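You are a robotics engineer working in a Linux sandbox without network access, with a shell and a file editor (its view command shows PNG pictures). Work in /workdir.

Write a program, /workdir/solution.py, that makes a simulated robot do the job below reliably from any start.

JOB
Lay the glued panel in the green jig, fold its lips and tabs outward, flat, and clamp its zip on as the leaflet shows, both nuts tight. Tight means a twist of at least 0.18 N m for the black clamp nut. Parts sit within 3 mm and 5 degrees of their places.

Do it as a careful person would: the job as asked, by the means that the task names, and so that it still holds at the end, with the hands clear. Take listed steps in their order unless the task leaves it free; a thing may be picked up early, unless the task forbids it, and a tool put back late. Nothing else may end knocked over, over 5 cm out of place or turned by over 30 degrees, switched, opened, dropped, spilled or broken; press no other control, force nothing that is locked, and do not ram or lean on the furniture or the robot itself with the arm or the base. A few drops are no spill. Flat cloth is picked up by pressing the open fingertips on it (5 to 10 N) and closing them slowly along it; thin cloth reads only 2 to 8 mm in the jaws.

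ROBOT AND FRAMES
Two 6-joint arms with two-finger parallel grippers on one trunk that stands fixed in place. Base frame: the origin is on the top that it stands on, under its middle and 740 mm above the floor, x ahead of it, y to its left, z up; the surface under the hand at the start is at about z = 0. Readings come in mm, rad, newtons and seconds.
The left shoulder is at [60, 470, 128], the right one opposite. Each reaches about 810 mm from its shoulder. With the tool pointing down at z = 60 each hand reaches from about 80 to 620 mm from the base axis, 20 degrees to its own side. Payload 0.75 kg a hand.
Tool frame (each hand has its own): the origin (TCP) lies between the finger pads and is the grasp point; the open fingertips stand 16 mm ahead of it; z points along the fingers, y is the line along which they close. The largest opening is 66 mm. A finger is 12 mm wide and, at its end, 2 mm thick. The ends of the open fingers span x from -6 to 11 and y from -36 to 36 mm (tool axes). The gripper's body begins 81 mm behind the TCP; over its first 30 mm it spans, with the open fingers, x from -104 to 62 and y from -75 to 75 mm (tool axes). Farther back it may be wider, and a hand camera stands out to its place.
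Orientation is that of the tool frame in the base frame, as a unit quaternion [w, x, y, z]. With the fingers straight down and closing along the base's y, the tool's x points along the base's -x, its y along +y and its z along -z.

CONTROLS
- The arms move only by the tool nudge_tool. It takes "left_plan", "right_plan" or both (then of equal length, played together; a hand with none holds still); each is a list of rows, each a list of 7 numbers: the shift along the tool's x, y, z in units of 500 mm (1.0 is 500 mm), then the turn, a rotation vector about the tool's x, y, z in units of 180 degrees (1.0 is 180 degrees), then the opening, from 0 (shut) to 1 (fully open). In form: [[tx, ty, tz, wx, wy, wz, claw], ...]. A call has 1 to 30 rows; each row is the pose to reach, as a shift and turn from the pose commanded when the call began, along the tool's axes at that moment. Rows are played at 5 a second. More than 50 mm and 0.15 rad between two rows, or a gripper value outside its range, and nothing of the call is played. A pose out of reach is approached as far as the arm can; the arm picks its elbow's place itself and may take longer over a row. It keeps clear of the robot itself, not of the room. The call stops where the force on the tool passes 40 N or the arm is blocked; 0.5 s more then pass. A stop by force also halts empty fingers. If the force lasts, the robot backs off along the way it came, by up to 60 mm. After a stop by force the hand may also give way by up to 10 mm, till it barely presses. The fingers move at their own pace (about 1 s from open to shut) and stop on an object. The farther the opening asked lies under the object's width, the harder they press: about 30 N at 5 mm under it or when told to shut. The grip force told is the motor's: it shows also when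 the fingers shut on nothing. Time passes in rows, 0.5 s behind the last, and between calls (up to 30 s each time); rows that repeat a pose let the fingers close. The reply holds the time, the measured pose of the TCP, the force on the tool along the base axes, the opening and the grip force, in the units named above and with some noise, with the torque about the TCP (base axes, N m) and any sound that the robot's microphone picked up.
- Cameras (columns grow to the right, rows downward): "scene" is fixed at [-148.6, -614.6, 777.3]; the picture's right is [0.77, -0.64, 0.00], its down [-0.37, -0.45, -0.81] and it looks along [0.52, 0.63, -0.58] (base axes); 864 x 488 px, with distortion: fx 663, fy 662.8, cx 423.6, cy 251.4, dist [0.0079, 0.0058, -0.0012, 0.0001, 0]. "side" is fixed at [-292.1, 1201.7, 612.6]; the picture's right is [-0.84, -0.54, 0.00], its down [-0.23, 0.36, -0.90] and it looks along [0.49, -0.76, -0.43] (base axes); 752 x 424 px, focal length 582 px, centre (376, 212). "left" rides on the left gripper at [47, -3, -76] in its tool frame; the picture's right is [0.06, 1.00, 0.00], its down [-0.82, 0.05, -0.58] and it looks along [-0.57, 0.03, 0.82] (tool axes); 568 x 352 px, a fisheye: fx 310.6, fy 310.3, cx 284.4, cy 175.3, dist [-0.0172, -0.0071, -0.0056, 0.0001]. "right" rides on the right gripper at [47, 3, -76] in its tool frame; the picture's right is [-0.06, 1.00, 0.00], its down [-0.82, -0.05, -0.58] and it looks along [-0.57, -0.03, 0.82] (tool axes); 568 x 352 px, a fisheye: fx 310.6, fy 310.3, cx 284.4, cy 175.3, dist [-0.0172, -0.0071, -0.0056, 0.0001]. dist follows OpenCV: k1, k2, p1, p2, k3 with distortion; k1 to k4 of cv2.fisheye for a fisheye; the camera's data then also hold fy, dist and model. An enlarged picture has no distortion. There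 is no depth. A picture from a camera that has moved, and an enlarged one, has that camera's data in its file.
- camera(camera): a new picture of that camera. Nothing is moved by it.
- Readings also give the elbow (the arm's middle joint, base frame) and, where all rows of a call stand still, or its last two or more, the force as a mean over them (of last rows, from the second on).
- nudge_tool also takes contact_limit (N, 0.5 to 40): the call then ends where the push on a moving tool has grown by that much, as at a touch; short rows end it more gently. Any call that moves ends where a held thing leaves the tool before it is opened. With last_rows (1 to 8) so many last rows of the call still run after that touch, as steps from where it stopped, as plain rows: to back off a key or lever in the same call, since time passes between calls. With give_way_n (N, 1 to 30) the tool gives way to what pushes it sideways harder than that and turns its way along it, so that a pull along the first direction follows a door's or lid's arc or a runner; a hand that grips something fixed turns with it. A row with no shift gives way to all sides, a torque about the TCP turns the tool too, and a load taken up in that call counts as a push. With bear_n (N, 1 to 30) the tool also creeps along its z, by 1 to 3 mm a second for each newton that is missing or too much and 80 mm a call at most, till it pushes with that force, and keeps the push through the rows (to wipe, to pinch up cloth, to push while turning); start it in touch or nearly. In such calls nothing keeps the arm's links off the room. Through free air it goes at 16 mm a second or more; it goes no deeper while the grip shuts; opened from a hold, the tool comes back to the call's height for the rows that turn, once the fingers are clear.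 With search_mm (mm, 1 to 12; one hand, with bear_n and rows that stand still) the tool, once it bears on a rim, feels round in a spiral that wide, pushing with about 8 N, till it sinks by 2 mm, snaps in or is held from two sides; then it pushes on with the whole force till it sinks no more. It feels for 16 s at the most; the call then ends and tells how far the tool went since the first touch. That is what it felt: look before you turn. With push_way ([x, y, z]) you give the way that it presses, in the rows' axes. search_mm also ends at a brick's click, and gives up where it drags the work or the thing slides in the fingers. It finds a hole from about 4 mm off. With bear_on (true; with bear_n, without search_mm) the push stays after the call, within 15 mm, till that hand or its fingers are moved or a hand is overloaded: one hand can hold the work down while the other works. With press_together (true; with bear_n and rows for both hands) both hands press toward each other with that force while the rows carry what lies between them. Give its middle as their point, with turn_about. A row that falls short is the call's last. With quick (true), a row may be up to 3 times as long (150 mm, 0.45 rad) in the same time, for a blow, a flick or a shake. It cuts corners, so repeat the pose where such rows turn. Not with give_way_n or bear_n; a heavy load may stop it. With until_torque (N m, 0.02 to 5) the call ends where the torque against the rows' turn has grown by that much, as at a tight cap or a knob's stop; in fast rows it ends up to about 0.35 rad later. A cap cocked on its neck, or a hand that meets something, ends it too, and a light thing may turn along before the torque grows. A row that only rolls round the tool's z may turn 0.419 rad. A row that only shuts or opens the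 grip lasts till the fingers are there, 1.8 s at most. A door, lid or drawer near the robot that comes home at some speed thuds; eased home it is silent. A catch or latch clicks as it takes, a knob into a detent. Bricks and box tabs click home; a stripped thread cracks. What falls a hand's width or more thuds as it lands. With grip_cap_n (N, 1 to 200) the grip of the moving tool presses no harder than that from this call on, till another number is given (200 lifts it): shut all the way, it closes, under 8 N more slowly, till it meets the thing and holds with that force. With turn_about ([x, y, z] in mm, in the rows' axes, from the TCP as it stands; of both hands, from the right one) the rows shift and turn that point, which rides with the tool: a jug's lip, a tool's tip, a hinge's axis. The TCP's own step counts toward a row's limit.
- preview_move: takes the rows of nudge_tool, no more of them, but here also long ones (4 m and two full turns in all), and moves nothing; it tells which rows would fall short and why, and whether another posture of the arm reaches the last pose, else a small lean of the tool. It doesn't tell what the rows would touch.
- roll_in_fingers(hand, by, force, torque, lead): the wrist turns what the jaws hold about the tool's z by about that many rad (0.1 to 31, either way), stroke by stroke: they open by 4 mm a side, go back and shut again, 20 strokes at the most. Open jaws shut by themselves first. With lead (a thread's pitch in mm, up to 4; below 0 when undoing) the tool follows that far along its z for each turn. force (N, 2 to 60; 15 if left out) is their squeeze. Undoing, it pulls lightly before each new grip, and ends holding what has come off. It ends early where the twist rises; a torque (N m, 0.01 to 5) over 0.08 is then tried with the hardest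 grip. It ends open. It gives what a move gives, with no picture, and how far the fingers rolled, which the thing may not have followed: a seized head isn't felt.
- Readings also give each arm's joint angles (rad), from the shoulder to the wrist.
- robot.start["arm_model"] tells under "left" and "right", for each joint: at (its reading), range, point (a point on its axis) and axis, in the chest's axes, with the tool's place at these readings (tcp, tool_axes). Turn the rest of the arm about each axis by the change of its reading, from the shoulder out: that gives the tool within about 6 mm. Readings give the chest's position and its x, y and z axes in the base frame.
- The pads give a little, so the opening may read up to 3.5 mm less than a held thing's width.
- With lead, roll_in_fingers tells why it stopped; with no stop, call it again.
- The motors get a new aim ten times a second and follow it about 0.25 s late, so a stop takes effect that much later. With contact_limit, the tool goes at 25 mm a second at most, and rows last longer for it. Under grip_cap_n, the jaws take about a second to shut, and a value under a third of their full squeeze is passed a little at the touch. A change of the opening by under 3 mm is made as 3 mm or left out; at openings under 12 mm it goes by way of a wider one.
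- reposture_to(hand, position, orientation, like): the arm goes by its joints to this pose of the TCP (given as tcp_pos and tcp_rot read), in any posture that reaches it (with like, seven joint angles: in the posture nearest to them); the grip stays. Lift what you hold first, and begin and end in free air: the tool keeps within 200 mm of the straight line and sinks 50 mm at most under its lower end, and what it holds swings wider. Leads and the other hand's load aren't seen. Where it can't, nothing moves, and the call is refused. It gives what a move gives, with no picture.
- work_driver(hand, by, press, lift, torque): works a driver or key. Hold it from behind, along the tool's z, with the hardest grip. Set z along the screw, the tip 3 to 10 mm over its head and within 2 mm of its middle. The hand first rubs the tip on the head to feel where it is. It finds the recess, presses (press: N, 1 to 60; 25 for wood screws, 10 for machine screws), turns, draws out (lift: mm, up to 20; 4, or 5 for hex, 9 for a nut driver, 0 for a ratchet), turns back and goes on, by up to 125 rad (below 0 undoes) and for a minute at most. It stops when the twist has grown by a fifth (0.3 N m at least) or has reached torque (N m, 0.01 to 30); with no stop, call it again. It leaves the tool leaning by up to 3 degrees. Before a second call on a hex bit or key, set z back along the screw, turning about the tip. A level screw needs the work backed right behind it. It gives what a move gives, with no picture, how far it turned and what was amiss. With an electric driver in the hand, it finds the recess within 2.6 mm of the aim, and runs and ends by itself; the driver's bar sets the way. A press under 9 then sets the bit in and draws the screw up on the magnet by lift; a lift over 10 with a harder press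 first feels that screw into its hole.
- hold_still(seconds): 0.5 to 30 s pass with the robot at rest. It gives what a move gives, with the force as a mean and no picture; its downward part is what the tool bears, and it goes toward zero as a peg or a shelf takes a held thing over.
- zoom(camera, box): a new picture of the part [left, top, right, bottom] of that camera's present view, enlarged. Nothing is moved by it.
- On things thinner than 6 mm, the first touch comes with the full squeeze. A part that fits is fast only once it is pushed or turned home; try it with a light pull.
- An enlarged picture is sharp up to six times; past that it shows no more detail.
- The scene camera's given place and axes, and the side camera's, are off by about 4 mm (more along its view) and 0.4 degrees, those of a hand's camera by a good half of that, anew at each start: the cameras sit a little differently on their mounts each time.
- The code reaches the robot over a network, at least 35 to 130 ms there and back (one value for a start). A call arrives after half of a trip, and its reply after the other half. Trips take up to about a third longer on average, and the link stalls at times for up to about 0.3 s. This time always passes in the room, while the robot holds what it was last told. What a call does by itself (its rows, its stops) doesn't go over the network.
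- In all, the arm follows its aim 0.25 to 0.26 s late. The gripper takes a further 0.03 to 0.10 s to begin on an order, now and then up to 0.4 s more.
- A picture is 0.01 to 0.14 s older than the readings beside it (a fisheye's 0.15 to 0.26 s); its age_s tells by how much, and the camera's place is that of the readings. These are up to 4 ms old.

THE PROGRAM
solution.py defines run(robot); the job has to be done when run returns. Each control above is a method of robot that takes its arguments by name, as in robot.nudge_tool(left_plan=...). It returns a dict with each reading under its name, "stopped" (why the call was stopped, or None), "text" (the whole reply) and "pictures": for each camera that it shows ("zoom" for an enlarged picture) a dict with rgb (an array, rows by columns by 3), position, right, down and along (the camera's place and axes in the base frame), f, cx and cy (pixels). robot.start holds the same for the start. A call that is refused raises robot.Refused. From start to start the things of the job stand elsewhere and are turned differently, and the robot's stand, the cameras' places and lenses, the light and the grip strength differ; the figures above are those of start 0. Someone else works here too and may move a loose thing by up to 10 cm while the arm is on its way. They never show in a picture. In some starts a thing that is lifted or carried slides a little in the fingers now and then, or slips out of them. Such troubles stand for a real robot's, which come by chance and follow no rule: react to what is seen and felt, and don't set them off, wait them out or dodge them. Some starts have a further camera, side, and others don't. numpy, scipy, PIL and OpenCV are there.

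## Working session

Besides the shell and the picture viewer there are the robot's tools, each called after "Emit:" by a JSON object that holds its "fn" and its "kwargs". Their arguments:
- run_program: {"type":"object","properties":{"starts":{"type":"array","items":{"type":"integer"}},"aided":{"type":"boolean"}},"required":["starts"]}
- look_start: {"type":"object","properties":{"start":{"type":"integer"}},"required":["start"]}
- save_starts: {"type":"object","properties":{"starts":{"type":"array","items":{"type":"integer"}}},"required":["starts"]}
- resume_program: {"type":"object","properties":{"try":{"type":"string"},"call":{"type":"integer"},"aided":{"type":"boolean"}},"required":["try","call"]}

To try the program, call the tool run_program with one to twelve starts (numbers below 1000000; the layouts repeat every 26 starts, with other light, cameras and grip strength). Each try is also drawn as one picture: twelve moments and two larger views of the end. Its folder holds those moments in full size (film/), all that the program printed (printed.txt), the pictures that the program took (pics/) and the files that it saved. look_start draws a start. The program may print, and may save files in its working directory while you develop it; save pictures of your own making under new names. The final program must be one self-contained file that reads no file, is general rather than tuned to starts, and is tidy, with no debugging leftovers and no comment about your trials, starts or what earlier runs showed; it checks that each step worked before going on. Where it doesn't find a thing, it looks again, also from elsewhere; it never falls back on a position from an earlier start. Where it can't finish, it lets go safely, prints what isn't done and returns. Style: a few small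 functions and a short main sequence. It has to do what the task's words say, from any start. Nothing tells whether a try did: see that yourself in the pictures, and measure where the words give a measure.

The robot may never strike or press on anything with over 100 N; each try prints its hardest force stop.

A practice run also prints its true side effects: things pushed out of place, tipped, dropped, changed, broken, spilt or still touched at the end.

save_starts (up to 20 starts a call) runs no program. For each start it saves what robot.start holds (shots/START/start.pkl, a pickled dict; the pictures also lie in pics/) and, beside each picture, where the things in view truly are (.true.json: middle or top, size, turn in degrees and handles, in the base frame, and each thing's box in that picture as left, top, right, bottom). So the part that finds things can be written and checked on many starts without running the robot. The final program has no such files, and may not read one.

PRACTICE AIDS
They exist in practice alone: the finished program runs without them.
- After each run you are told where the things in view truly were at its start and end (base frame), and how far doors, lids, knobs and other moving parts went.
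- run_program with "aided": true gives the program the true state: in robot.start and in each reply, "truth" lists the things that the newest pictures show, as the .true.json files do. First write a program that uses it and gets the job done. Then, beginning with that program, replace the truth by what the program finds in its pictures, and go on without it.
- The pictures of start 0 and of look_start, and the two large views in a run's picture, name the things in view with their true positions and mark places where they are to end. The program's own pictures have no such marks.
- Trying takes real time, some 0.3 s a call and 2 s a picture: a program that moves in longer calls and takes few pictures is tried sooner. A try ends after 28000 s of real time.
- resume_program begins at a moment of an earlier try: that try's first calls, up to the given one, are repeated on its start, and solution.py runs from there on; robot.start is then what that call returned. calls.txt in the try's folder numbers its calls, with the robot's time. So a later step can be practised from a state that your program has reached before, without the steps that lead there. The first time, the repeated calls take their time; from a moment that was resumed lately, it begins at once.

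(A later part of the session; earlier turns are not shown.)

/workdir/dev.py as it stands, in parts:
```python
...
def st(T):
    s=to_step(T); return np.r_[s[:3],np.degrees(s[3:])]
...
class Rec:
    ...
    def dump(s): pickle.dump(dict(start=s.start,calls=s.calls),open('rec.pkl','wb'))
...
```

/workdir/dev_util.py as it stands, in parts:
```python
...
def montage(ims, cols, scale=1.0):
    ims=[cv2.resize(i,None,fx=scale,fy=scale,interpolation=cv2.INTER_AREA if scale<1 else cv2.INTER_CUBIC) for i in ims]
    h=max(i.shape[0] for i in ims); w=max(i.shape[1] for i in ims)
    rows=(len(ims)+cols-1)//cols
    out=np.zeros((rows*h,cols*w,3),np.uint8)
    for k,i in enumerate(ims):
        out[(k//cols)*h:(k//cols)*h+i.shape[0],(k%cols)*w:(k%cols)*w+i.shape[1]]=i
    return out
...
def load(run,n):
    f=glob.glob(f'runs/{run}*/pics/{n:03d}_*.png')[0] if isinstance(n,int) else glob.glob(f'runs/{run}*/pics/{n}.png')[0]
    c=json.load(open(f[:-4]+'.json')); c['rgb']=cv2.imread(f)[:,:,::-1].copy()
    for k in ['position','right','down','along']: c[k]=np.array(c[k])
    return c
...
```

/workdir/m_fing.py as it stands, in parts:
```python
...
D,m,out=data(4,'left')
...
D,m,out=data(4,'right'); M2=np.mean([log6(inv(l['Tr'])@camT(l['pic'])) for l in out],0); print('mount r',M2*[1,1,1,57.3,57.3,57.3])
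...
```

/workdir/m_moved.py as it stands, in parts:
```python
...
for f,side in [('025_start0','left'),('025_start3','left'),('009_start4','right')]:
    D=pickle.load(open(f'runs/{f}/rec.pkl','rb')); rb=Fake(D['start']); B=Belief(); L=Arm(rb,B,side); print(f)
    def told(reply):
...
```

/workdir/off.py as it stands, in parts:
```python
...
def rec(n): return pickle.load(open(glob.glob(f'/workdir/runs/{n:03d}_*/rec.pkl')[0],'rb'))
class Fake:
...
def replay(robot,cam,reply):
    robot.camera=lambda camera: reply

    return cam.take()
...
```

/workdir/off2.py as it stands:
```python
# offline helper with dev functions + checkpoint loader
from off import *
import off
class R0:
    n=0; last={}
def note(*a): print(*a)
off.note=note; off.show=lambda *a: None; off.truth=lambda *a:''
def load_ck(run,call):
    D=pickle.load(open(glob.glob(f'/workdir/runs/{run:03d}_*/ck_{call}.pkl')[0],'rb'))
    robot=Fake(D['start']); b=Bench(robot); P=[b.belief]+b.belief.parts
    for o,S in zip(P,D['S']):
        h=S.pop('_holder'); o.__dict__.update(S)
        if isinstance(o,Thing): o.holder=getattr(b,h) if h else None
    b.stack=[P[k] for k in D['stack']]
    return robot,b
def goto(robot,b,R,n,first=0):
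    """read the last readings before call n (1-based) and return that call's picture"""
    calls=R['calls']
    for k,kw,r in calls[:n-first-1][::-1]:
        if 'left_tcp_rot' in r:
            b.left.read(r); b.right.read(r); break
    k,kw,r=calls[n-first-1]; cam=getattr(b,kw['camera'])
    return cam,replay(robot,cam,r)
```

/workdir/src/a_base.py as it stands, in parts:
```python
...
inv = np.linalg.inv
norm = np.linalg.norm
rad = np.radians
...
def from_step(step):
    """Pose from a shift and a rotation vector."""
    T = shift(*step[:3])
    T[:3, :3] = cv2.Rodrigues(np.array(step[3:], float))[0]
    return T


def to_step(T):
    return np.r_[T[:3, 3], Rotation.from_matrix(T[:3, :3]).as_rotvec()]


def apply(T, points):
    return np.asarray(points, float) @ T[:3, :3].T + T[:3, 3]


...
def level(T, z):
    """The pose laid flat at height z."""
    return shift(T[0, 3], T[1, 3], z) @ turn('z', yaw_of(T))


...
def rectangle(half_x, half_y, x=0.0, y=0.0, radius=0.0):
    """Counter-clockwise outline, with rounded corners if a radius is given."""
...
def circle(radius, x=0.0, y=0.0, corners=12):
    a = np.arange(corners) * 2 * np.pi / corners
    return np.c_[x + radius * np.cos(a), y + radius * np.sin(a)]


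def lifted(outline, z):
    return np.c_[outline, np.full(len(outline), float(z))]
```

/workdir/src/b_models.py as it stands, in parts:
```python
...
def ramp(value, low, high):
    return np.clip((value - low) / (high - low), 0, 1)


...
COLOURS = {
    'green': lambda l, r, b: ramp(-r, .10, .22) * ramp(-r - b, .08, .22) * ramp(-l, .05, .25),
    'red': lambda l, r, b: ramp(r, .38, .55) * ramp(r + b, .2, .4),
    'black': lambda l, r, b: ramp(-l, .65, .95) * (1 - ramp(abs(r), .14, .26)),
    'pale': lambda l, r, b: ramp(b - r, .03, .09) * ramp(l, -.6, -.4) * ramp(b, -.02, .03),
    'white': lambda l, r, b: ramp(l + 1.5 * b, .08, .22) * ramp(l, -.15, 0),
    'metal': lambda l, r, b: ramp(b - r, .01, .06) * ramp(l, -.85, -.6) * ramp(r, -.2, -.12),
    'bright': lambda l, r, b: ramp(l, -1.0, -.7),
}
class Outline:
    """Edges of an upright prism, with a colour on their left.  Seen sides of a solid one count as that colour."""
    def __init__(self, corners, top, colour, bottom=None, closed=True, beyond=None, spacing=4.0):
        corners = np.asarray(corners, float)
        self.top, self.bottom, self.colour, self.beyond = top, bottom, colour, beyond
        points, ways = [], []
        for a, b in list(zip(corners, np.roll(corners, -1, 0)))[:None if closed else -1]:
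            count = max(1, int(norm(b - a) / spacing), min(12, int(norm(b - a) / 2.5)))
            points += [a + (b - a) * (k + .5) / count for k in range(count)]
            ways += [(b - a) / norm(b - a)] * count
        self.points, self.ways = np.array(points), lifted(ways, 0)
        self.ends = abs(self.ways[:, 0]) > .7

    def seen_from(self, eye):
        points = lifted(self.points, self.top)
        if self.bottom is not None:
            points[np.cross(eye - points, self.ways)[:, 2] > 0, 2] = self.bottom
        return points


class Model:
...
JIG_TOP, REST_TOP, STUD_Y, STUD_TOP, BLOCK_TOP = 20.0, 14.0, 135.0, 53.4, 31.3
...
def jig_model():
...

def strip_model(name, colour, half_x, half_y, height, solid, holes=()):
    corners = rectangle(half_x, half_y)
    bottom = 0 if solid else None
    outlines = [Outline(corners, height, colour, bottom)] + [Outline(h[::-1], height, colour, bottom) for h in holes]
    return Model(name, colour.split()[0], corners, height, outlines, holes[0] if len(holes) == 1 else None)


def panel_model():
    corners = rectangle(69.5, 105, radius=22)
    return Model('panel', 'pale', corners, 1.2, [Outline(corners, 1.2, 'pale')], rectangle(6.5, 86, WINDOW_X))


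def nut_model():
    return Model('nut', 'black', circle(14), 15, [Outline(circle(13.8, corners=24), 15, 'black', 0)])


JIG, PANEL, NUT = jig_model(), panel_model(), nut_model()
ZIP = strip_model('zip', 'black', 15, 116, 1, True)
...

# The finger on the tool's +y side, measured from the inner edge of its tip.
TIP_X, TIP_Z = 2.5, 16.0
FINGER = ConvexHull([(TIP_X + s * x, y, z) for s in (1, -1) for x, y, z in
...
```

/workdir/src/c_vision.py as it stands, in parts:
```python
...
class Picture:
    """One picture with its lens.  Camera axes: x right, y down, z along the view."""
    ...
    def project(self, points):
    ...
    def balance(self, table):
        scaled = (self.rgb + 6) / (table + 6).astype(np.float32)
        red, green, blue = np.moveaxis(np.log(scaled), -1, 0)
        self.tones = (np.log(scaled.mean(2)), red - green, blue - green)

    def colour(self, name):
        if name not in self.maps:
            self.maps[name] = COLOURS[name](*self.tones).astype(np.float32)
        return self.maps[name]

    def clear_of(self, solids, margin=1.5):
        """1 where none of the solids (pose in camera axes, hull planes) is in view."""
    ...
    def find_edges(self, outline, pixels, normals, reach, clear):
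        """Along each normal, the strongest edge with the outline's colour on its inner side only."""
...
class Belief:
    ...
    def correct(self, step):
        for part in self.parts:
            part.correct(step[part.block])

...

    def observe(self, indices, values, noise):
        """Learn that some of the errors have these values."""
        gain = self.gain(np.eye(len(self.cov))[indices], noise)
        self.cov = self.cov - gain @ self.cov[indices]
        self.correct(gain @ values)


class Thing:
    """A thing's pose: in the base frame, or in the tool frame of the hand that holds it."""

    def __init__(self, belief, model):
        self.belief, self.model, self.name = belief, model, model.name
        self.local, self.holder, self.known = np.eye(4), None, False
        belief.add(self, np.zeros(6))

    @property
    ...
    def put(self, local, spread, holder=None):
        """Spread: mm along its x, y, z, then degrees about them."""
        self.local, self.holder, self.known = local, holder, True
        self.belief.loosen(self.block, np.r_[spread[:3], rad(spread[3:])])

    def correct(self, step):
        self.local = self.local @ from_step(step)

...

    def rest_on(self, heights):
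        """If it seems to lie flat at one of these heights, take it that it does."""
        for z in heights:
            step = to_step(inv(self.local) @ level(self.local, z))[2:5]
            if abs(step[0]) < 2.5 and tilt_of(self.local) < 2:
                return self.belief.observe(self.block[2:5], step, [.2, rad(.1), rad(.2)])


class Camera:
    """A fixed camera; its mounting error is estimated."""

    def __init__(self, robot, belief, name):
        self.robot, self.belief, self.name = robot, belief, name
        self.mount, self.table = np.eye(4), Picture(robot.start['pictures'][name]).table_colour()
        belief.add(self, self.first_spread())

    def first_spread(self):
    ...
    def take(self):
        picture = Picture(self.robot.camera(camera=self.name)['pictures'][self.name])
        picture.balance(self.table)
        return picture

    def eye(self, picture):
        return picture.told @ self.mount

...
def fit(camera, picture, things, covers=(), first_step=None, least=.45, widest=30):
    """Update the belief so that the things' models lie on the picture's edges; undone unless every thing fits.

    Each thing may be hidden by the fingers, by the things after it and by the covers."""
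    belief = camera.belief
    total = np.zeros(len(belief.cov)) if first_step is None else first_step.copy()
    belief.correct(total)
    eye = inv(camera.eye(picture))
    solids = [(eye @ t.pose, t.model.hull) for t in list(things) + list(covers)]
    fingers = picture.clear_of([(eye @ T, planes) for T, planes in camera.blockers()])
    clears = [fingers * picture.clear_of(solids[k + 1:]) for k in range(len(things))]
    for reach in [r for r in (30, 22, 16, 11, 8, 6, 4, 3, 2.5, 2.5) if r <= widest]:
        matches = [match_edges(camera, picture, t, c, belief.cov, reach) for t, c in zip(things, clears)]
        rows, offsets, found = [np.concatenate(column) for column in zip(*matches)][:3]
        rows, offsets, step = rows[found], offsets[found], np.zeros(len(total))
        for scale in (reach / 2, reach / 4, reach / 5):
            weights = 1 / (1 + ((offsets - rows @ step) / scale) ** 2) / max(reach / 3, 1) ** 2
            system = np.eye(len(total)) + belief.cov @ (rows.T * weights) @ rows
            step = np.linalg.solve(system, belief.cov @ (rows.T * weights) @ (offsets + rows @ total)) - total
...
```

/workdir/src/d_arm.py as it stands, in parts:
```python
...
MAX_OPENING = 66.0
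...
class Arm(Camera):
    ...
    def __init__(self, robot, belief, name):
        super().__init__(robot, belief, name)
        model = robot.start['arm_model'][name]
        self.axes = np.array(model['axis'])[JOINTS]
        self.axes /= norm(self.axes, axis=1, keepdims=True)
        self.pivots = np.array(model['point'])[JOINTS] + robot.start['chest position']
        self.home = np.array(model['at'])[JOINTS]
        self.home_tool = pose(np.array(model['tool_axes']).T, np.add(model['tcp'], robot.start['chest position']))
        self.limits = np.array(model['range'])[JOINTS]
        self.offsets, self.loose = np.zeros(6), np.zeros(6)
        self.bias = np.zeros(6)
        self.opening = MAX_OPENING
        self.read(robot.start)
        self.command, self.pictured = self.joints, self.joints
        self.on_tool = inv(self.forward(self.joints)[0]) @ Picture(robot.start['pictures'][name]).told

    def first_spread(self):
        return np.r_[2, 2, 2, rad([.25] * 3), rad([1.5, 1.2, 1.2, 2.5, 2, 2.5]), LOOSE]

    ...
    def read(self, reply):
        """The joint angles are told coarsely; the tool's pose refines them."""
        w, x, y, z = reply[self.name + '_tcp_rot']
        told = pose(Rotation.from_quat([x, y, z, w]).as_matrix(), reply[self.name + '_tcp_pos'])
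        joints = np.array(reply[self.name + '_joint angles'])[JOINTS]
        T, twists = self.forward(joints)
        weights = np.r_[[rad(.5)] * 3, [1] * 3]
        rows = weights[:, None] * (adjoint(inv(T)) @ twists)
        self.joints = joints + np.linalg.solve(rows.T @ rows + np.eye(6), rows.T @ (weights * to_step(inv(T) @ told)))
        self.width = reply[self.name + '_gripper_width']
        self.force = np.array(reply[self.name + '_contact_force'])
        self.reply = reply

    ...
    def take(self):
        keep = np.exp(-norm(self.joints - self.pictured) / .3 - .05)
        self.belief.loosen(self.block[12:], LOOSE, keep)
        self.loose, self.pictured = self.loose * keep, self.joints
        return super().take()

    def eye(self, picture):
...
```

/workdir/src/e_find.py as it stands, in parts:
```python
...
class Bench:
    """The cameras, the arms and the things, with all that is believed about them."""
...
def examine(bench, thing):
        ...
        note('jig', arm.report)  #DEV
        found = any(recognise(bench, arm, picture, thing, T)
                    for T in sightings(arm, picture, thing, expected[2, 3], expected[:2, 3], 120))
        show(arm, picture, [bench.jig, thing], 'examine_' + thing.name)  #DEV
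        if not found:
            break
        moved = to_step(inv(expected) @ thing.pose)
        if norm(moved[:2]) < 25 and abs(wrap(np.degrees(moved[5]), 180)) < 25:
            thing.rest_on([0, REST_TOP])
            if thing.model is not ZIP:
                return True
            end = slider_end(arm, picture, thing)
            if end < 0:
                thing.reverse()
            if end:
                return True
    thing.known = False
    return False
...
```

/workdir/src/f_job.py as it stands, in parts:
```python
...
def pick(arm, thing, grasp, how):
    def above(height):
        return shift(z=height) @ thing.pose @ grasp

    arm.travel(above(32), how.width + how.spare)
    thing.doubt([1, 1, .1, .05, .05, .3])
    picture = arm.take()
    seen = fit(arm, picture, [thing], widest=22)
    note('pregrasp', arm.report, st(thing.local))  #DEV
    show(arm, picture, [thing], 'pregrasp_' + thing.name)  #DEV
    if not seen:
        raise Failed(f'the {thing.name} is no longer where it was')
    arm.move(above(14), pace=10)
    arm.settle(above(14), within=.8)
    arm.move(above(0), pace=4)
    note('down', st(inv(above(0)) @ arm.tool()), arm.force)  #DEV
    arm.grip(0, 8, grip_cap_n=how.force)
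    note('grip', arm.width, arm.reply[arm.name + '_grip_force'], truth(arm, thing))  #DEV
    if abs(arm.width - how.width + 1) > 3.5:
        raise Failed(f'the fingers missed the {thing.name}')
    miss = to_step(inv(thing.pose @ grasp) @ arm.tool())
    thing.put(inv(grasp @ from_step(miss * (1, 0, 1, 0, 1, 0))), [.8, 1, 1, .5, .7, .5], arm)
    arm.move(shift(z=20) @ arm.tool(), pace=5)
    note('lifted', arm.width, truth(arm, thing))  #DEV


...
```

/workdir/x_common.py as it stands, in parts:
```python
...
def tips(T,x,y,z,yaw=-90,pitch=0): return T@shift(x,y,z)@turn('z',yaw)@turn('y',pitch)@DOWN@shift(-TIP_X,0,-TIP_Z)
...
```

View /workdir/v/m.png

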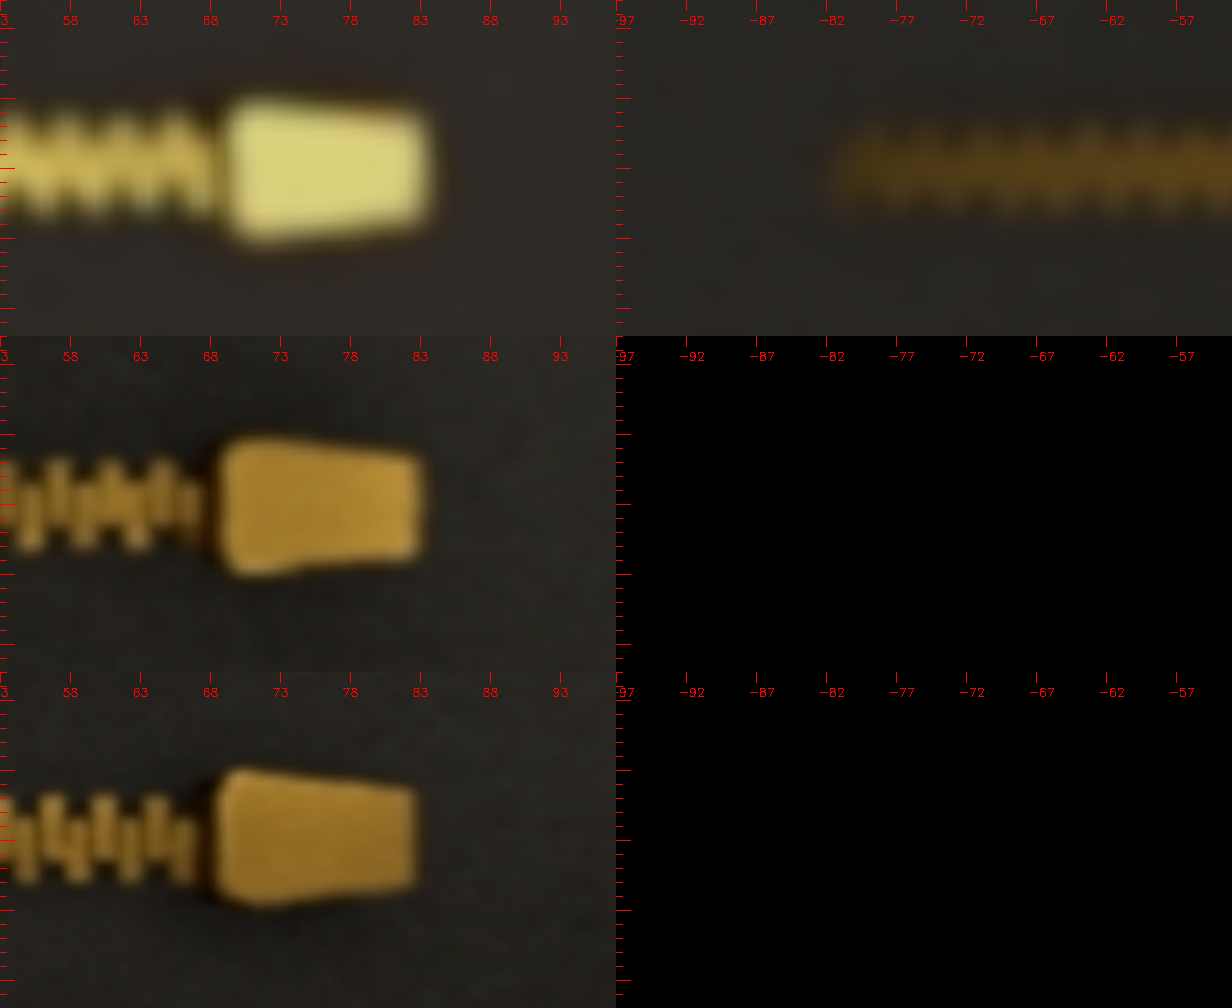

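```bash
cd /workdir && cat m_fing.py | head -40; cat > m_tip.py <<'EOF'
from off2 import *
R=rec(28); ims=[]
for n in (67,91,113,122,71,132):
    robot,b=load_ck(28,118)
    cam,pic=goto(robot,b,R,n,63)
    E=inv(cam.on_tool@cam.mount)
    for s in (-1,1):
        P=apply(E,[(7.7,s*cam.width/2,16),(-2.7,s*cam.width/2,16)]); px=pic.project(P); c=px.mean(0).astype(int)
        sc=5;h=36
        im=cv2.resize(np.clip(255*(pic.rgb[c[1]-h:c[1]+h,c[0]-h:c[0]+h,::-1]/200)**.7,0,255).astype(np.uint8),None,fx=sc,fy=sc,interpolation=cv2.INTER_CUBIC)
        for u,v in (px-c+h+.5)*sc-.5: cv2.circle(im,(int(u),int(v)),3,(255,0,255),-1)
        cv2.putText(im,f'{n} {cam.name} {cam.width}',(4,14),0,.5,(0,0,255),1)
        ims.append(im)
cv2.imwrite('v/m.png',montage(ims,4))
EOF
python3 m_tip.py
```

```text
from m_kin import *
L=pickle.load(open('runs/008_start4/fing.pkl','rb'))
D,m,out=data(4,'left')
M=np.mean([log6(inv(l['Tr'])@camT(l['pic'])) for l in out],0); print('mount',M*[1,1,1,57.3,57.3,57.3]); print(exp6(M))
D,m,out=data(4,'right'); M2=np.mean([log6(inv(l['Tr'])@camT(l['pic'])) for l in out],0); print('mount r',M2*[1,1,1,57.3,57.3,57.3])
Mt=exp6(M)@exp6([0.66,-0.31,-1.93,-.25/57,.15/57,.12/57])
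def unpix(c,u,v):
    a,b=(u-c['cx'])/c['f'],(v-c['cy'])/c.get('fy',c['f'])
    if c.get('model')=='fisheye':
        td=np.hypot(a,b); th=td; k=c['dist']
        for _ in range(8): th=td/(1+k[0]*th**2+k[1]*th**4+k[2]*th**6+k[3]*th**8)
        return np.array([a/td*np.sin(th),b/td*np.sin(th),np.cos(th)])
    d=np.array([a,b,1]); return d/np.linalg.norm(d)
def tr(obs,Mt):
    A=np.zeros((3,3));b=np.zeros(3)
    for c,w,s,u,v in obs:
        d=Mt[:3,:3]@unpix(c,u,v); o=Mt[:3,3]-[0,s*w/2,0]
        if s<0: d=d*[1,-1,1]; o=o*[1,-1,1]
        Q=np.eye(3)-np.outer(d,d); A+=Q;b+=Q@o
    return np.linalg.solve(A,b)
z0,z2=L[0]['zoom'],L[2]['zoom']; p0,p2,p3=L[0]['pic'],L[2]['pic'],L[3]['pic']
for MM in (exp6(M),Mt):
  print('A',tr([(z0,66.1,-1,73,169),(z2,31.9,-1,181,175)],MM),tr([(z0,66.1,1,485,191),(z2,31.9,1,379,185)],MM),tr([(z0,66.1,-1,73,169),(z0,66.1,1,485,191)],MM))
  print('B',tr([(z0,66.1,-1,81,225),(z2,31.9,-1,183,229)],MM),tr([(z0,66.1,1,470,245),(z2,31.9,1,371,240)],MM),tr([(z0,66.1,-1,81,225),(z0,66.1,1,470,245)],MM))
  print('hole apex',tr([(z0,66.1,-1,31,258),(z2,31.9,-1,153,265)],MM),tr([(z0,66.1,1,519,282),(z2,31.9,1,403,276)],MM))
  print('knuckle outer',tr([(p3,12.9,-1,70,164),(p2,31.9,-1,25,160)],MM),tr([(p3,12.9,1,490,180),(p2,31.9,1,538,184)],MM))
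  print('knuckle inner',tr([(p3,12.9,-1,190,177),(p2,31.9,-1,118,172),(p0,66.1,-1,25,167)],MM))
```

View /workdir/v/m.png

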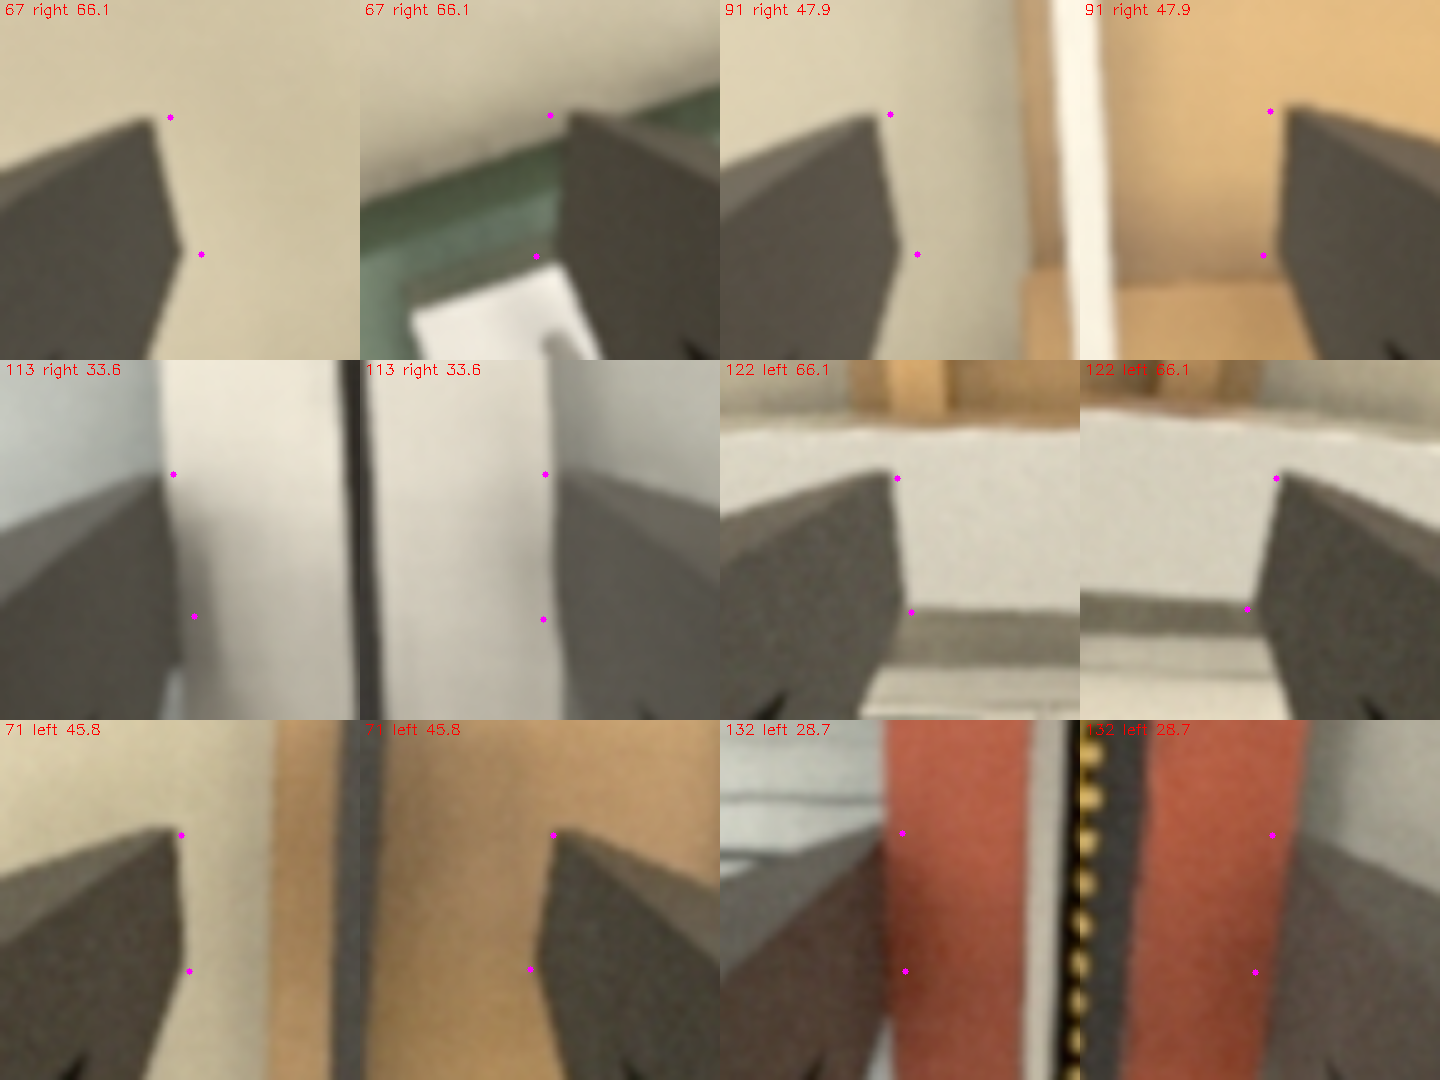

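```bash
cd /workdir && ls runs | tr '\n' ' '; cat > m_tip2.py <<'EOF'
from off2 import *
from scipy.optimize import least_squares
COLOURS['dark']=lambda l,r,b: ramp(-l,.3,.6)
obs=[]  # (key, on_tool, width, picture)
for k in range(13):
    S=pickle.load(open(f'shots/{k}/start.pkl','rb')); b=Bench(Fake(S))
    for arm in (b.left,b.right):
        p=Picture(S['pictures'][arm.name]); p.balance(arm.table); obs.append(((k,arm.name),arm.on_tool,arm.width,p))
for d in sorted(glob.glob('runs/02[2-8]_*')):
    if not os.path.exists(d+'/rec.pkl'): continue
    R=pickle.load(open(d+'/rec.pkl','rb')); k=int(d.split('start')[1]); S=pickle.load(open(f'shots/{k}/start.pkl','rb')); b=Bench(Fake(S)); last=R['start']; seen={}
    for name,kw,r in R['calls']:
        if 'left_tcp_rot' in r: last=r
        if name=='camera' and kw['camera'] in ('left','right') and 'left_tcp_rot' in last:
            arm=getattr(b,kw['camera']); w=last[arm.name+'_gripper_width']; key=(arm.name,round(w/3))
            if last[arm.name+'_grip_force']>2 or w<20 or seen.get(key,0)>=2: continue
            seen[key]=seen.get(key,0)+1
            p=Picture(r['pictures'][arm.name]); p.balance(arm.table); obs.append(((k,arm.name),arm.on_tool,w,p))
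keys=sorted({o[0] for o in obs}); print(len(obs),[(o[0],o[2]) for o in obs[26:]])
def lines(G,w,s):
    g,a,b,c,d,e,xa,xb=G
    A=np.array([xa,g,16]);B=np.array([xb,g,16]);A2=np.array([xa,g+e,16])
    L=[(A+(B-A)*.15,A+(B-A)*.85),(B+np.array([-a,b,-1])*2,B+np.array([-a,b,-1])*14),(A2+np.array([c,d,-1])*14,A2+np.array([c,d,-1])*2.5)]
    P=np.concatenate([p+(q-p)*np.linspace(0,1,8)[:,None] for p,q in L]); W=np.repeat([(q-p)/norm(q-p) for p,q in L],8,0)
    P[:,1]+=w/2
    return P*(1,s,1),W*(1,s,1)*s
class O: colour='dark'; beyond=None
def proj(G,m,o):
    E=inv(o[1]@from_step(m)); P,W=[np.concatenate(x) for x in zip(lines(G,o[2],1),lines(G,o[2],-1))]
    px=o[3].project(apply(E,P)); w=o[3].project(apply(E,P+.1*W))-px
    return px,w[:,::-1]*(-1,1)/norm(w,axis=1,keepdims=True)
G=np.array([.3,.38,.06,.38,.33,.7,7.7,-2.7]); M={k:np.zeros(6) for k in keys}
sp=np.r_[2,2,2,rad([.25]*3)]
for reach in (16,8,4,2.5,2.5):
    D=[]
    for o in obs:
        px,nr=proj(G,M[o[0]],o); off,found,sh=o[3].find_edges(O,px,nr,np.full(len(px),float(reach)),np.ones(o[3].rgb.shape[:2],np.float32))
        D.append((px+off[:,None]*nr,found))
    def f(x):
        r=[]
        for o,(q,fo) in zip(obs,D):
            px,nr=proj(x[:8],x[8+6*keys.index(o[0]):][:6],o); r.append(np.clip(((q-px)*nr).sum(1),-99,99)[fo]/.5)
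        return np.concatenate(r)
    x=np.r_[G,np.concatenate([M[k] for k in keys])]
    G0=np.array([.3,.38,.06,.38,.33,.7,7.7,-2.7]); S0=np.r_[[2,.3,.3,.3,.3,2,2,2],np.tile(sp,len(keys))]; X0=np.r_[G0,np.zeros(6*len(keys))]
    r0=f(x); J=np.zeros((len(r0),len(x))); idx=np.cumsum([0]+[d[1].sum() for d in D])
    for j in range(8): 
        y=x.copy(); y[j]+=1e-3; J[:,j]=(f(y)-r0)/1e-3
    for j in range(6):
        y=x.copy(); y[8+j::6]+=1e-4; dr=(f(y)-r0)/1e-4
        for i,o in enumerate(obs): J[idx[i]:idx[i+1],8+6*keys.index(o[0])+j]=dr[idx[i]:idx[i+1]]
    dx=np.zeros(len(x))
    for sc in (reach,reach/2,reach/3):
        w=1/(1+((r0+J@dx)/sc)**2); H=(J.T*w)@J+np.diag(1/S0**2); dx=np.linalg.solve(H,-(J.T*w)@r0-(x-X0)/S0**2)
    x+=dx; G=x[:8]; M={k:x[8+6*i:][:6] for i,k in enumerate(keys)}
    r=f(x)*.5; print(reach,len(r),np.median(abs(r)),np.round(G,3),np.sqrt(np.diag(inv(H)))[:8])
for i,o in enumerate(obs[:26]): print(o[0],D[i][1].reshape(6,8).sum(1),np.round(np.std(r[idx[i]:idx[i+1]]),2),M[o[0]][:3],np.degrees(M[o[0]][3:]),'tip in tool-nominal',apply(o[1]@inv(o[1]@from_step(M[o[0]])),(2.5,0,16))-(2.5,0,16))
print(np.mean([m[:3] for m in M.values()],0),np.std([m[:3] for m in M.values()],0))
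pickle.dump((G,M),open('tipcal.pkl','wb'))
EOF
python3 m_tip2.py
```

```text
001_start0 003_start12 004_start4 005_start4 006_start4 007_start0 007_start3 007_start4 008_start4 009_start4 010_start4 011_start4 012_start4 013_start4 014_start4 015_start4 016_start4 017_start4 018_start4 019_start4 020_start4 021_start4 022_start4 023_start4 024_start4 025_start0 025_start3 025_start5 026_start0 027_start0 028_start0 55 [((4, 'left'), 40.6), ((0, 'left'), 66.1), ((0, 'left'), 66.1), ((0, 'left'), 40.9), ((3, 'left'), 66.0), ((3, 'left'), 66.0), ((3, 'left'), 40.9), ((5, 'left'), 66.0), ((5, 'left'), 66.0), ((5, 'left'), 41.1), ((0, 'left'), 66.1), ((0, 'left'), 39.2), ((0, 'left'), 25.9), ((0, 'left'), 66.1), ((0, 'left'), 66.1), ((0, 'left'), 66.1), ((0, 'left'), 40.9), ((0, 'right'), 66.1), ((0, 'right'), 66.1), ((0, 'right'), 66.1), ((0, 'left'), 45.8), ((0, 'left'), 66.1), ((0, 'right'), 66.1), ((0, 'right'), 47.9), ((0, 'right'), 48.6), ((0, 'left'), 66.1), ((0, 'left'), 45.1), ((0, 'left'), 43.4), ((0, 'left'), 43.4)]
16 1789 0.7225665867324587 [ 0.09  0.26  0.06  0.18  1.16  5.67  8.43 -1.41] [0.05 0.02 0.01 0.01 0.16 1.53 0.4  0.39]
8 1605 0.2055695073033733 [ 0.05  0.34  0.09  0.35 -0.74 -1.26  8.32 -1.4 ] [0.05 0.02 0.01 0.03 0.22 1.45 0.44 0.39]
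4 1216 0.10258104497189402 [-0.01  0.37  0.11  0.53 -0.16  0.66  8.13 -1.48] [0.05 0.02 0.01 0.04 0.17 1.53 0.51 0.39]
2.5 1390 0.11039739984809438 [ 0.04  0.36  0.1   0.38 -0.11  0.01  8.29 -1.51] [0.05 0.02 0.01 0.02 0.03 0.14 0.4  0.39]
2.5 1622 0.10595171419553888 [ 0.04  0.34  0.09  0.34  0.08 -0.03  8.64 -1.55] [0.05 0.02 0.01 0.01 0.02 0.18 0.39 0.39]
(0, 'left') [8 8 0 4 1 8] 0.19 [ 3.39 -0.69 -1.01] [-0.1   0.16 -0.02] tip in tool-nominal [-1.2 -3.6  0.5]
(0, 'right') [8 8 8 3 8 7] 0.5 [0.54 0.09 4.94] [-0.17 -0.19  0.23] tip in tool-nominal [ 3.19 -0.1  -3.87]
(1, 'left') [8 8 8 1 8 0] 0.19 [0.85 0.13 1.07] [-0.04  0.05  0.01] tip in tool-nominal [ 0.73 -0.98 -0.77]
(1, 'right') [8 8 1 7 8 2] 0.22 [ 1.42 -0.41  0.53] [-0.01  0.08 -0.11] tip in tool-nominal [ 0.08 -1.52 -0.66]
(2, 'left') [8 7 8 7 0 0] 0.2 [-0.01  1.17  2.5 ] [-0.05  0.01  0.06] tip in tool-nominal [ 2.47 -0.17 -1.34]
(2, 'right') [0 4 0 8 8 5] 0.11 [-4.09 -0.69 -0.46] [ 0.04 -0.13  0.01] tip in tool-nominal [-1.14  4.25 -0.06]
(3, 'left') [8 8 8 8 8 8] 0.17 [-1.29 -0.48  2.25] [ 0.05 -0.05 -0.14] tip in tool-nominal [ 0.9   1.37 -2.16]
(3, 'right') [4 8 8 8 8 8] 0.17 [ 0.89 -1.45  0.11] [ 0.04 -0.01  0.08] tip in tool-nominal [-1.14 -0.97 -0.96]
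(4, 'left') [8 8 8 8 7 0] 0.15 [ 0.76  0.1  -0.6 ] [-0.06  0.09  0.16] tip in tool-nominal [-0.22 -0.96  0.59]
(4, 'right') [7 8 8 8 8 8] 0.2 [-0.17 -0.64  1.47] [-0.01 -0.04 -0.04] tip in tool-nominal [ 0.31  0.27 -1.56]
(5, 'left') [0 7 0 3 6 8] 0.85 [ 5.32  0.28 -2.32] [0.09 0.02 0.95] tip in tool-nominal [-1.65 -5.56  1.95]
(5, 'right') [8 8 8 5 8 0] 0.16 [-0.33  1.47 -1.45] [ 0.01 -0.02  0.04] tip in tool-nominal [0.33 0.38 2.02]
(6, 'left') [8 8 8 6 8 7] 0.23 [-1.1   0.53 -0.58] [-0.    0.04 -0.05] tip in tool-nominal [0.17 1.03 0.78]
(6, 'right') [8 8 6 5 8 0] 0.19 [ 0.91 -0.   -3.64] [0.02 0.   0.14] tip in tool-nominal [-2.08 -1.08  2.96]
(7, 'left') [8 8 0 6 8 3] 0.15 [ 0.06 -0.52 -4.97] [ 0.04  0.   -0.02] tip in tool-nominal [-3.34  0.14  3.74]
(7, 'right') [0 4 0 8 8 8] 0.16 [ 1.61 -0.32  0.45] [-0.02  0.05 -0.03] tip in tool-nominal [ 0.14 -1.68 -0.53]
(8, 'left') [8 8 8 8 8 8] 0.17 [-0.61  0.55 -4.99] [ 0.06  0.04 -0.13] tip in tool-nominal [-2.48  0.72  4.35]
(8, 'right') [7 8 3 8 7 8] 0.16 [-2.19 -0.22  4.4 ] [-0.03 -0.1   0.05] tip in tool-nominal [ 2.25  2.48 -3.71]
(9, 'left') [7 8 0 8 8 8] 0.16 [2.35 0.94 1.83] [-0.03  0.12  0.03] tip in tool-nominal [ 1.71 -2.68 -0.94]
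(9, 'right') [8 8 8 6 8 0] 0.15 [ 0.74  2.7  -2.4 ] [-0.04  0.04 -0.07] tip in tool-nominal [ 0.95 -0.74  3.54]
(10, 'left') [8 8 5 8 8 8] 0.16 [-1.25  0.92 -2.42] [ 0.05  0.05 -0.16] tip in tool-nominal [-0.66  1.25  2.46]
(10, 'right') [8 8 8 8 3 8] 0.2 [1.66 1.68 1.78] [-0.04  0.01  0.3 ] tip in tool-nominal [ 2.57 -1.6  -0.46]
(11, 'left') [8 8 8 2 6 0] 0.18 [-0.68  0.28  0.61] [-0.06 -0.01  0.02] tip in tool-nominal [ 0.72  0.64 -0.29]
(11, 'right') [8 8 8 3 8 0] 0.35 [1.58 0.46 3.6 ] [0.01 0.04 0.21] tip in tool-nominal [ 2.53 -1.56 -2.69]
(12, 'left') [8 8 8 0 7 0] 0.11 [ 1.04 -1.26 -0.2 ] [0.01 0.06 0.05] tip in tool-nominal [-1.22 -1.09 -0.57]
(12, 'right') [8 8 4 8 8 2] 0.17 [-0.31 -0.92 -1.46] [ 0.02 -0.04  0.2 ] tip in tool-nominal [-1.65  0.22  0.65]
[ 0.43  0.14 -0.04] [1.78 0.93 2.52]
```

```bash
cd /workdir
python3 - <<'EOF'
p='src/b_models.py'; s=open(p).read()
s=s.replace('''        corners = np.asarray(corners, float)
        self.top, self.bottom, self.colour, self.beyond = top, bottom, colour, beyond
''','''        corners = np.array([(*corner, top)[:3] for corner in corners], float)
        self.bottom, self.colour, self.beyond = bottom, colour, beyond
''')
s=s.replace("self.points, self.ways = np.array(points), lifted(ways, 0)","self.points, self.ways = np.array(points), np.array(ways)")
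s=s.replace("points = lifted(self.points, self.top)","points = self.points.copy()")
a=s.index('def strip_model'); b=s.index('def panel_model')
s=s[:a]+'''def strip_model(name, colour, half_x, half_y, height, solid, slot=None, holes=()):
    corners = rectangle(half_x, half_y)
    bottom = 0 if solid else None
    outlines = [Outline(edge, height, colour, bottom) for edge in [corners] + [hole[::-1] for hole in holes]]
    return Model(name, colour.split()[0], corners, height, outlines, slot)


'''+s[b:]
a=s.index('JIG, PANEL, NUT ='); b=s.index('# The finger on the tool')
s=s[:a]+'''def fingertips_model():
    """The inner edges of the fully open fingers, in the tool's frame."""
    edge = np.array([(7.2, 33.1, 16), (-2, 33.1, 16), (-8.8, 34.9, -4)])
    outlines = [Outline(corners, 0, 'dark', closed=False, spacing=9) for corners in (edge, edge[::-1] * (1, -1, 1))]
    return Model('fingertips', 'dark', rectangle(5, 33), 16, outlines)


JIG, PANEL, NUT, FINGERTIPS = jig_model(), panel_model(), nut_model(), fingertips_model()
SLOT = rectangle(5.8, 85)
ZIP = strip_model('zip', 'black', 15, 116, 1, True)
FRAME = strip_model('frame', 'white pale', 17, 98, 2, True, SLOT, [SLOT])
PAD = strip_model('pad', 'red', 15, 116, 6, True, SLOT)
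BAR = strip_model('bar', 'metal', 16, 149, 8, False, holes=[circle(3.5, 0, y) for y in (STUD_Y, -STUD_Y)])

'''+s[b:]
s=s.replace("    'bright':","    'dark': lambda l, r, b: ramp(-l, .5, .8),\n    'bright':")
s=s.replace("TIP_X, TIP_Z = 2.5, 16.0","TIP_X, TIP_Z = 3.0, 16.0")
open(p,'w').write(s)

p='src/c_vision.py'; s=open(p).read()
s=s.replace("    clears = [fingers * picture.clear_of(solids[k + 1:]) for k in range(len(things))]",
"    clears = [np.maximum(fingers, t.model is FINGERTIPS) * picture.clear_of(solids[k + 1:]) for k, t in enumerate(things)]")
a=s.index('    def observe'); b=s.index('class Thing')
s=s[:a]+'''    def observe(self, indices, values, noise):
        """Learn that some of the errors have these values, unless that is most unlikely."""
        if values @ np.linalg.solve(self.cov[np.ix_(indices, indices)] + np.diag(np.square(noise)), values) > 20:
            return False
        gain = self.gain(np.eye(len(self.cov))[indices], noise)
        self.cov = self.cov - gain @ self.cov[indices]
        self.correct(gain @ values)
        return True


'''+s[b:]
a=s.index('    def rest_on'); b=s.index('class Camera')
s=s[:a]+'''    def rests_at(self, z):
        """Whether it seems to lie flat at this height; if so, take it that it does."""
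        step = to_step(inv(self.local) @ level(self.local, z))[2:5]
        return self.belief.observe(self.block[2:5], step, [.2, rad(.1), rad(.2)])


'''+s[b:]
open(p,'w').write(s)

p='src/d_arm.py'; s=open(p).read()
s=s.replace("""Picture(robot.start['pictures'][name]).told

""","""Picture(robot.start['pictures'][name]).told
        self.tips = Thing(belief, FINGERTIPS)

""")
s=s.replace("np.r_[2, 2, 2, rad([.25] * 3)","np.r_[2, 2, 3, rad([.25] * 3)")
s=s.replace("""        return super().take()
""","""        picture = super().take()
        if not self.tips.known and self.width > MAX_OPENING - .3:
            self.tips.put(np.eye(4), [.4, .15, .2, .2, .4, .2], self)
            self.tips.known = fit(self, picture, [self.tips], least=.7)
            note('tips', self.name, self.report, self.tips.known, st(self.mount), st(self.tips.local))  #DEV
        return picture
""")
open(p,'w').write(s)
p='src/e_find.py'; s=open(p).read()
s=s.replace("            thing.rest_on([0, REST_TOP])\n","            thing.rests_at(REST_TOP) or thing.rests_at(0)\n")
open(p,'w').write(s)
EOF
cat > m_tip3.py <<'EOF'
from off2 import *
G,M=pickle.load(open('tipcal.pkl','rb'))
for k in range(13):
    S=pickle.load(open(f'shots/{k}/start.pkl','rb')); robot=Fake(S); b=Bench(robot)
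    for arm in (b.left,b.right):
        print(k,M[(k,arm.name)][:3],end=' '); replay(robot,arm,S)
EOF
python3 m_tip3.py
```

```text
0 [ 3.39 -0.69 -1.01] tips left [3.2, '17/22 e4/6'] True [ 3.39 -0.16 -0.78 -0.    0.11  0.02] [-0.02 -0.02  0.    0.02  0.01 -0.  ]
0 [0.54 0.09 4.94] tips right [3.0, '21/22 e5/6'] True [ 0.21  0.68  5.02 -0.02  0.01  0.02] [ 0.07 -0.   -0.01  0.01  0.01 -0.01]
1 [0.85 0.13 1.07] tips left [0.4, '22/22 e6/6'] True [ 0.84  0.69  0.98 -0.03  0.02 -0.02] [ 0.03 -0.01  0.   -0.01  0.02  0.01]
1 [ 1.42 -0.41  0.53] tips right [0.7, '21/22 e6/6'] True [ 1.5  -0.07  0.59  0.    0.04 -0.04] [ 0.01 -0.01 -0.   -0.01 -0.    0.02]
2 [-0.01  1.17  2.5 ] tips left [1.4, '20/22 e6/6'] True [-0.02  1.51  2.63 -0.04  0.    0.  ] [ 0.08 -0.   -0.    0.    0.01 -0.  ]
2 [-4.09 -0.69 -0.46] tips right [4.4, '19/22 e6/6'] True [-4.02 -0.23 -0.39  0.   -0.12  0.04] [-0.02  0.02  0.    0.01  0.01 -0.03]
3 [-1.29 -0.48  2.25] tips left [1.1, '22/22 e6/6'] True [-1.33 -0.15  2.24  0.   -0.05 -0.06] [ 0.02  0.01 -0.01 -0.03  0.01  0.02]
3 [ 0.89 -1.45  0.11] tips right [0.6, '22/22 e6/6'] True [ 0.84 -1.14  0.27  0.03  0.03 -0.03] [-0.03 -0.01 -0.01 -0.01  0.    0.02]
4 [ 0.76  0.1  -0.6 ] tips left [0.4, '21/22 e6/6'] True [ 0.85  0.51 -0.43 -0.02  0.03  0.06] [ 0.01 -0.    0.    0.03  0.   -0.03]
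4 [-0.17 -0.64  1.47] tips right [0.4, '21/22 e6/6'] True [-0.2  -0.27  1.6  -0.01 -0.   -0.04] [ 0.01  0.   -0.01 -0.01  0.03  0.02]
5 [ 5.32  0.28 -2.32] tips left [5.7, '19/22 e5/6'] True [ 4.5  -0.56 -0.25  0.01  0.15  0.08] [-0.03 -0.03 -0.    0.04 -0.01 -0.02]
5 [-0.33  1.47 -1.45] tips right [1.0, '22/22 e6/6'] True [-0.32  1.71 -1.42 -0.04 -0.01  0.01] [ 0.04  0.    0.01  0.   -0.01 -0.01]
6 [-1.1   0.53 -0.58] tips left [0.5, '22/22 e6/6'] True [-0.99  0.83 -0.56 -0.02 -0.03  0.02] [ 0.02  0.01  0.01  0.    0.01 -0.02]
6 [ 0.91 -0.   -3.64] tips right [1.7, '22/22 e6/6'] True [ 0.88  0.2  -3.56 -0.    0.03  0.04] [-0.03 -0.01  0.01  0.02  0.01 -0.02]
7 [ 0.06 -0.52 -4.97] tips left [2.6, '22/22 e6/6'] True [ 0.06 -0.2  -4.84  0.01 -0.01 -0.01] [-0.06  0.    0.02 -0.01 -0.01  0.  ]
7 [ 1.61 -0.32  0.45] tips right [0.8, '21/22 e6/6'] True [ 1.65  0.18  0.4  -0.01  0.05  0.02] [ 0.01 -0.01 -0.    0.01  0.01 -0.  ]
8 [-0.61  0.55 -4.99] tips left [2.8, '22/22 e6/6'] True [-0.54  0.7  -4.84 -0.01 -0.01 -0.  ] [-0.03  0.    0.02  0.   -0.01  0.  ]
8 [-2.19 -0.22  4.4 ] tips right [3.5, '21/22 e6/6'] True [-2.2   0.24  4.4  -0.01 -0.07  0.  ] [ 0.05  0.01 -0.01 -0.01  0.01 -0.01]
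9 [2.35 0.94 1.83] tips left [2.3, '22/22 e6/6'] True [ 2.36  1.12  1.86 -0.04  0.08  0.05] [ 0.05 -0.01 -0.    0.03  0.02 -0.02]
9 [ 0.74  2.7  -2.4 ] tips right [2.9, '22/22 e6/6'] True [ 0.79  2.82 -2.28 -0.08  0.02 -0.03] [ 0.07 -0.    0.02 -0.01  0.02  0.02]
10 [-1.25  0.92 -2.42] tips left [1.2, '22/22 e6/6'] True [-1.15  1.04 -2.21 -0.02 -0.02 -0.02] [ 0.01  0.01  0.01 -0.01  0.    0.01]
10 [1.66 1.68 1.78] tips right [2.3, '19/22 e6/6'] True [ 1.56  1.91  1.99 -0.05  0.06  0.08] [ 0.09 -0.01  0.    0.04  0.01 -0.03]
11 [-0.68  0.28  0.61] tips left [0.3, '21/22 e5/6'] True [-0.73  0.76  0.43 -0.02 -0.01  0.01] [ 0.03  0.    0.    0.01  0.01 -0.01]
11 [1.58 0.46 3.6 ] tips right [2.2, '21/22 e5/6'] True [ 1.57  0.71  3.43 -0.02  0.05  0.06] [ 0.06 -0.01 -0.01  0.03  0.   -0.02]
12 [ 1.04 -1.26 -0.2 ] tips left [0.5, '21/22 e5/6'] True [ 1.03 -0.56 -0.55  0.02  0.03 -0.05] [-0.03 -0.01 -0.   -0.02  0.    0.03]
12 [-0.31 -0.92 -1.46] tips right [0.4, '21/22 e6/6'] True [-0.31 -0.5  -1.54  0.02 -0.01  0.06] [-0.03  0.    0.    0.02 -0.01 -0.03]
```

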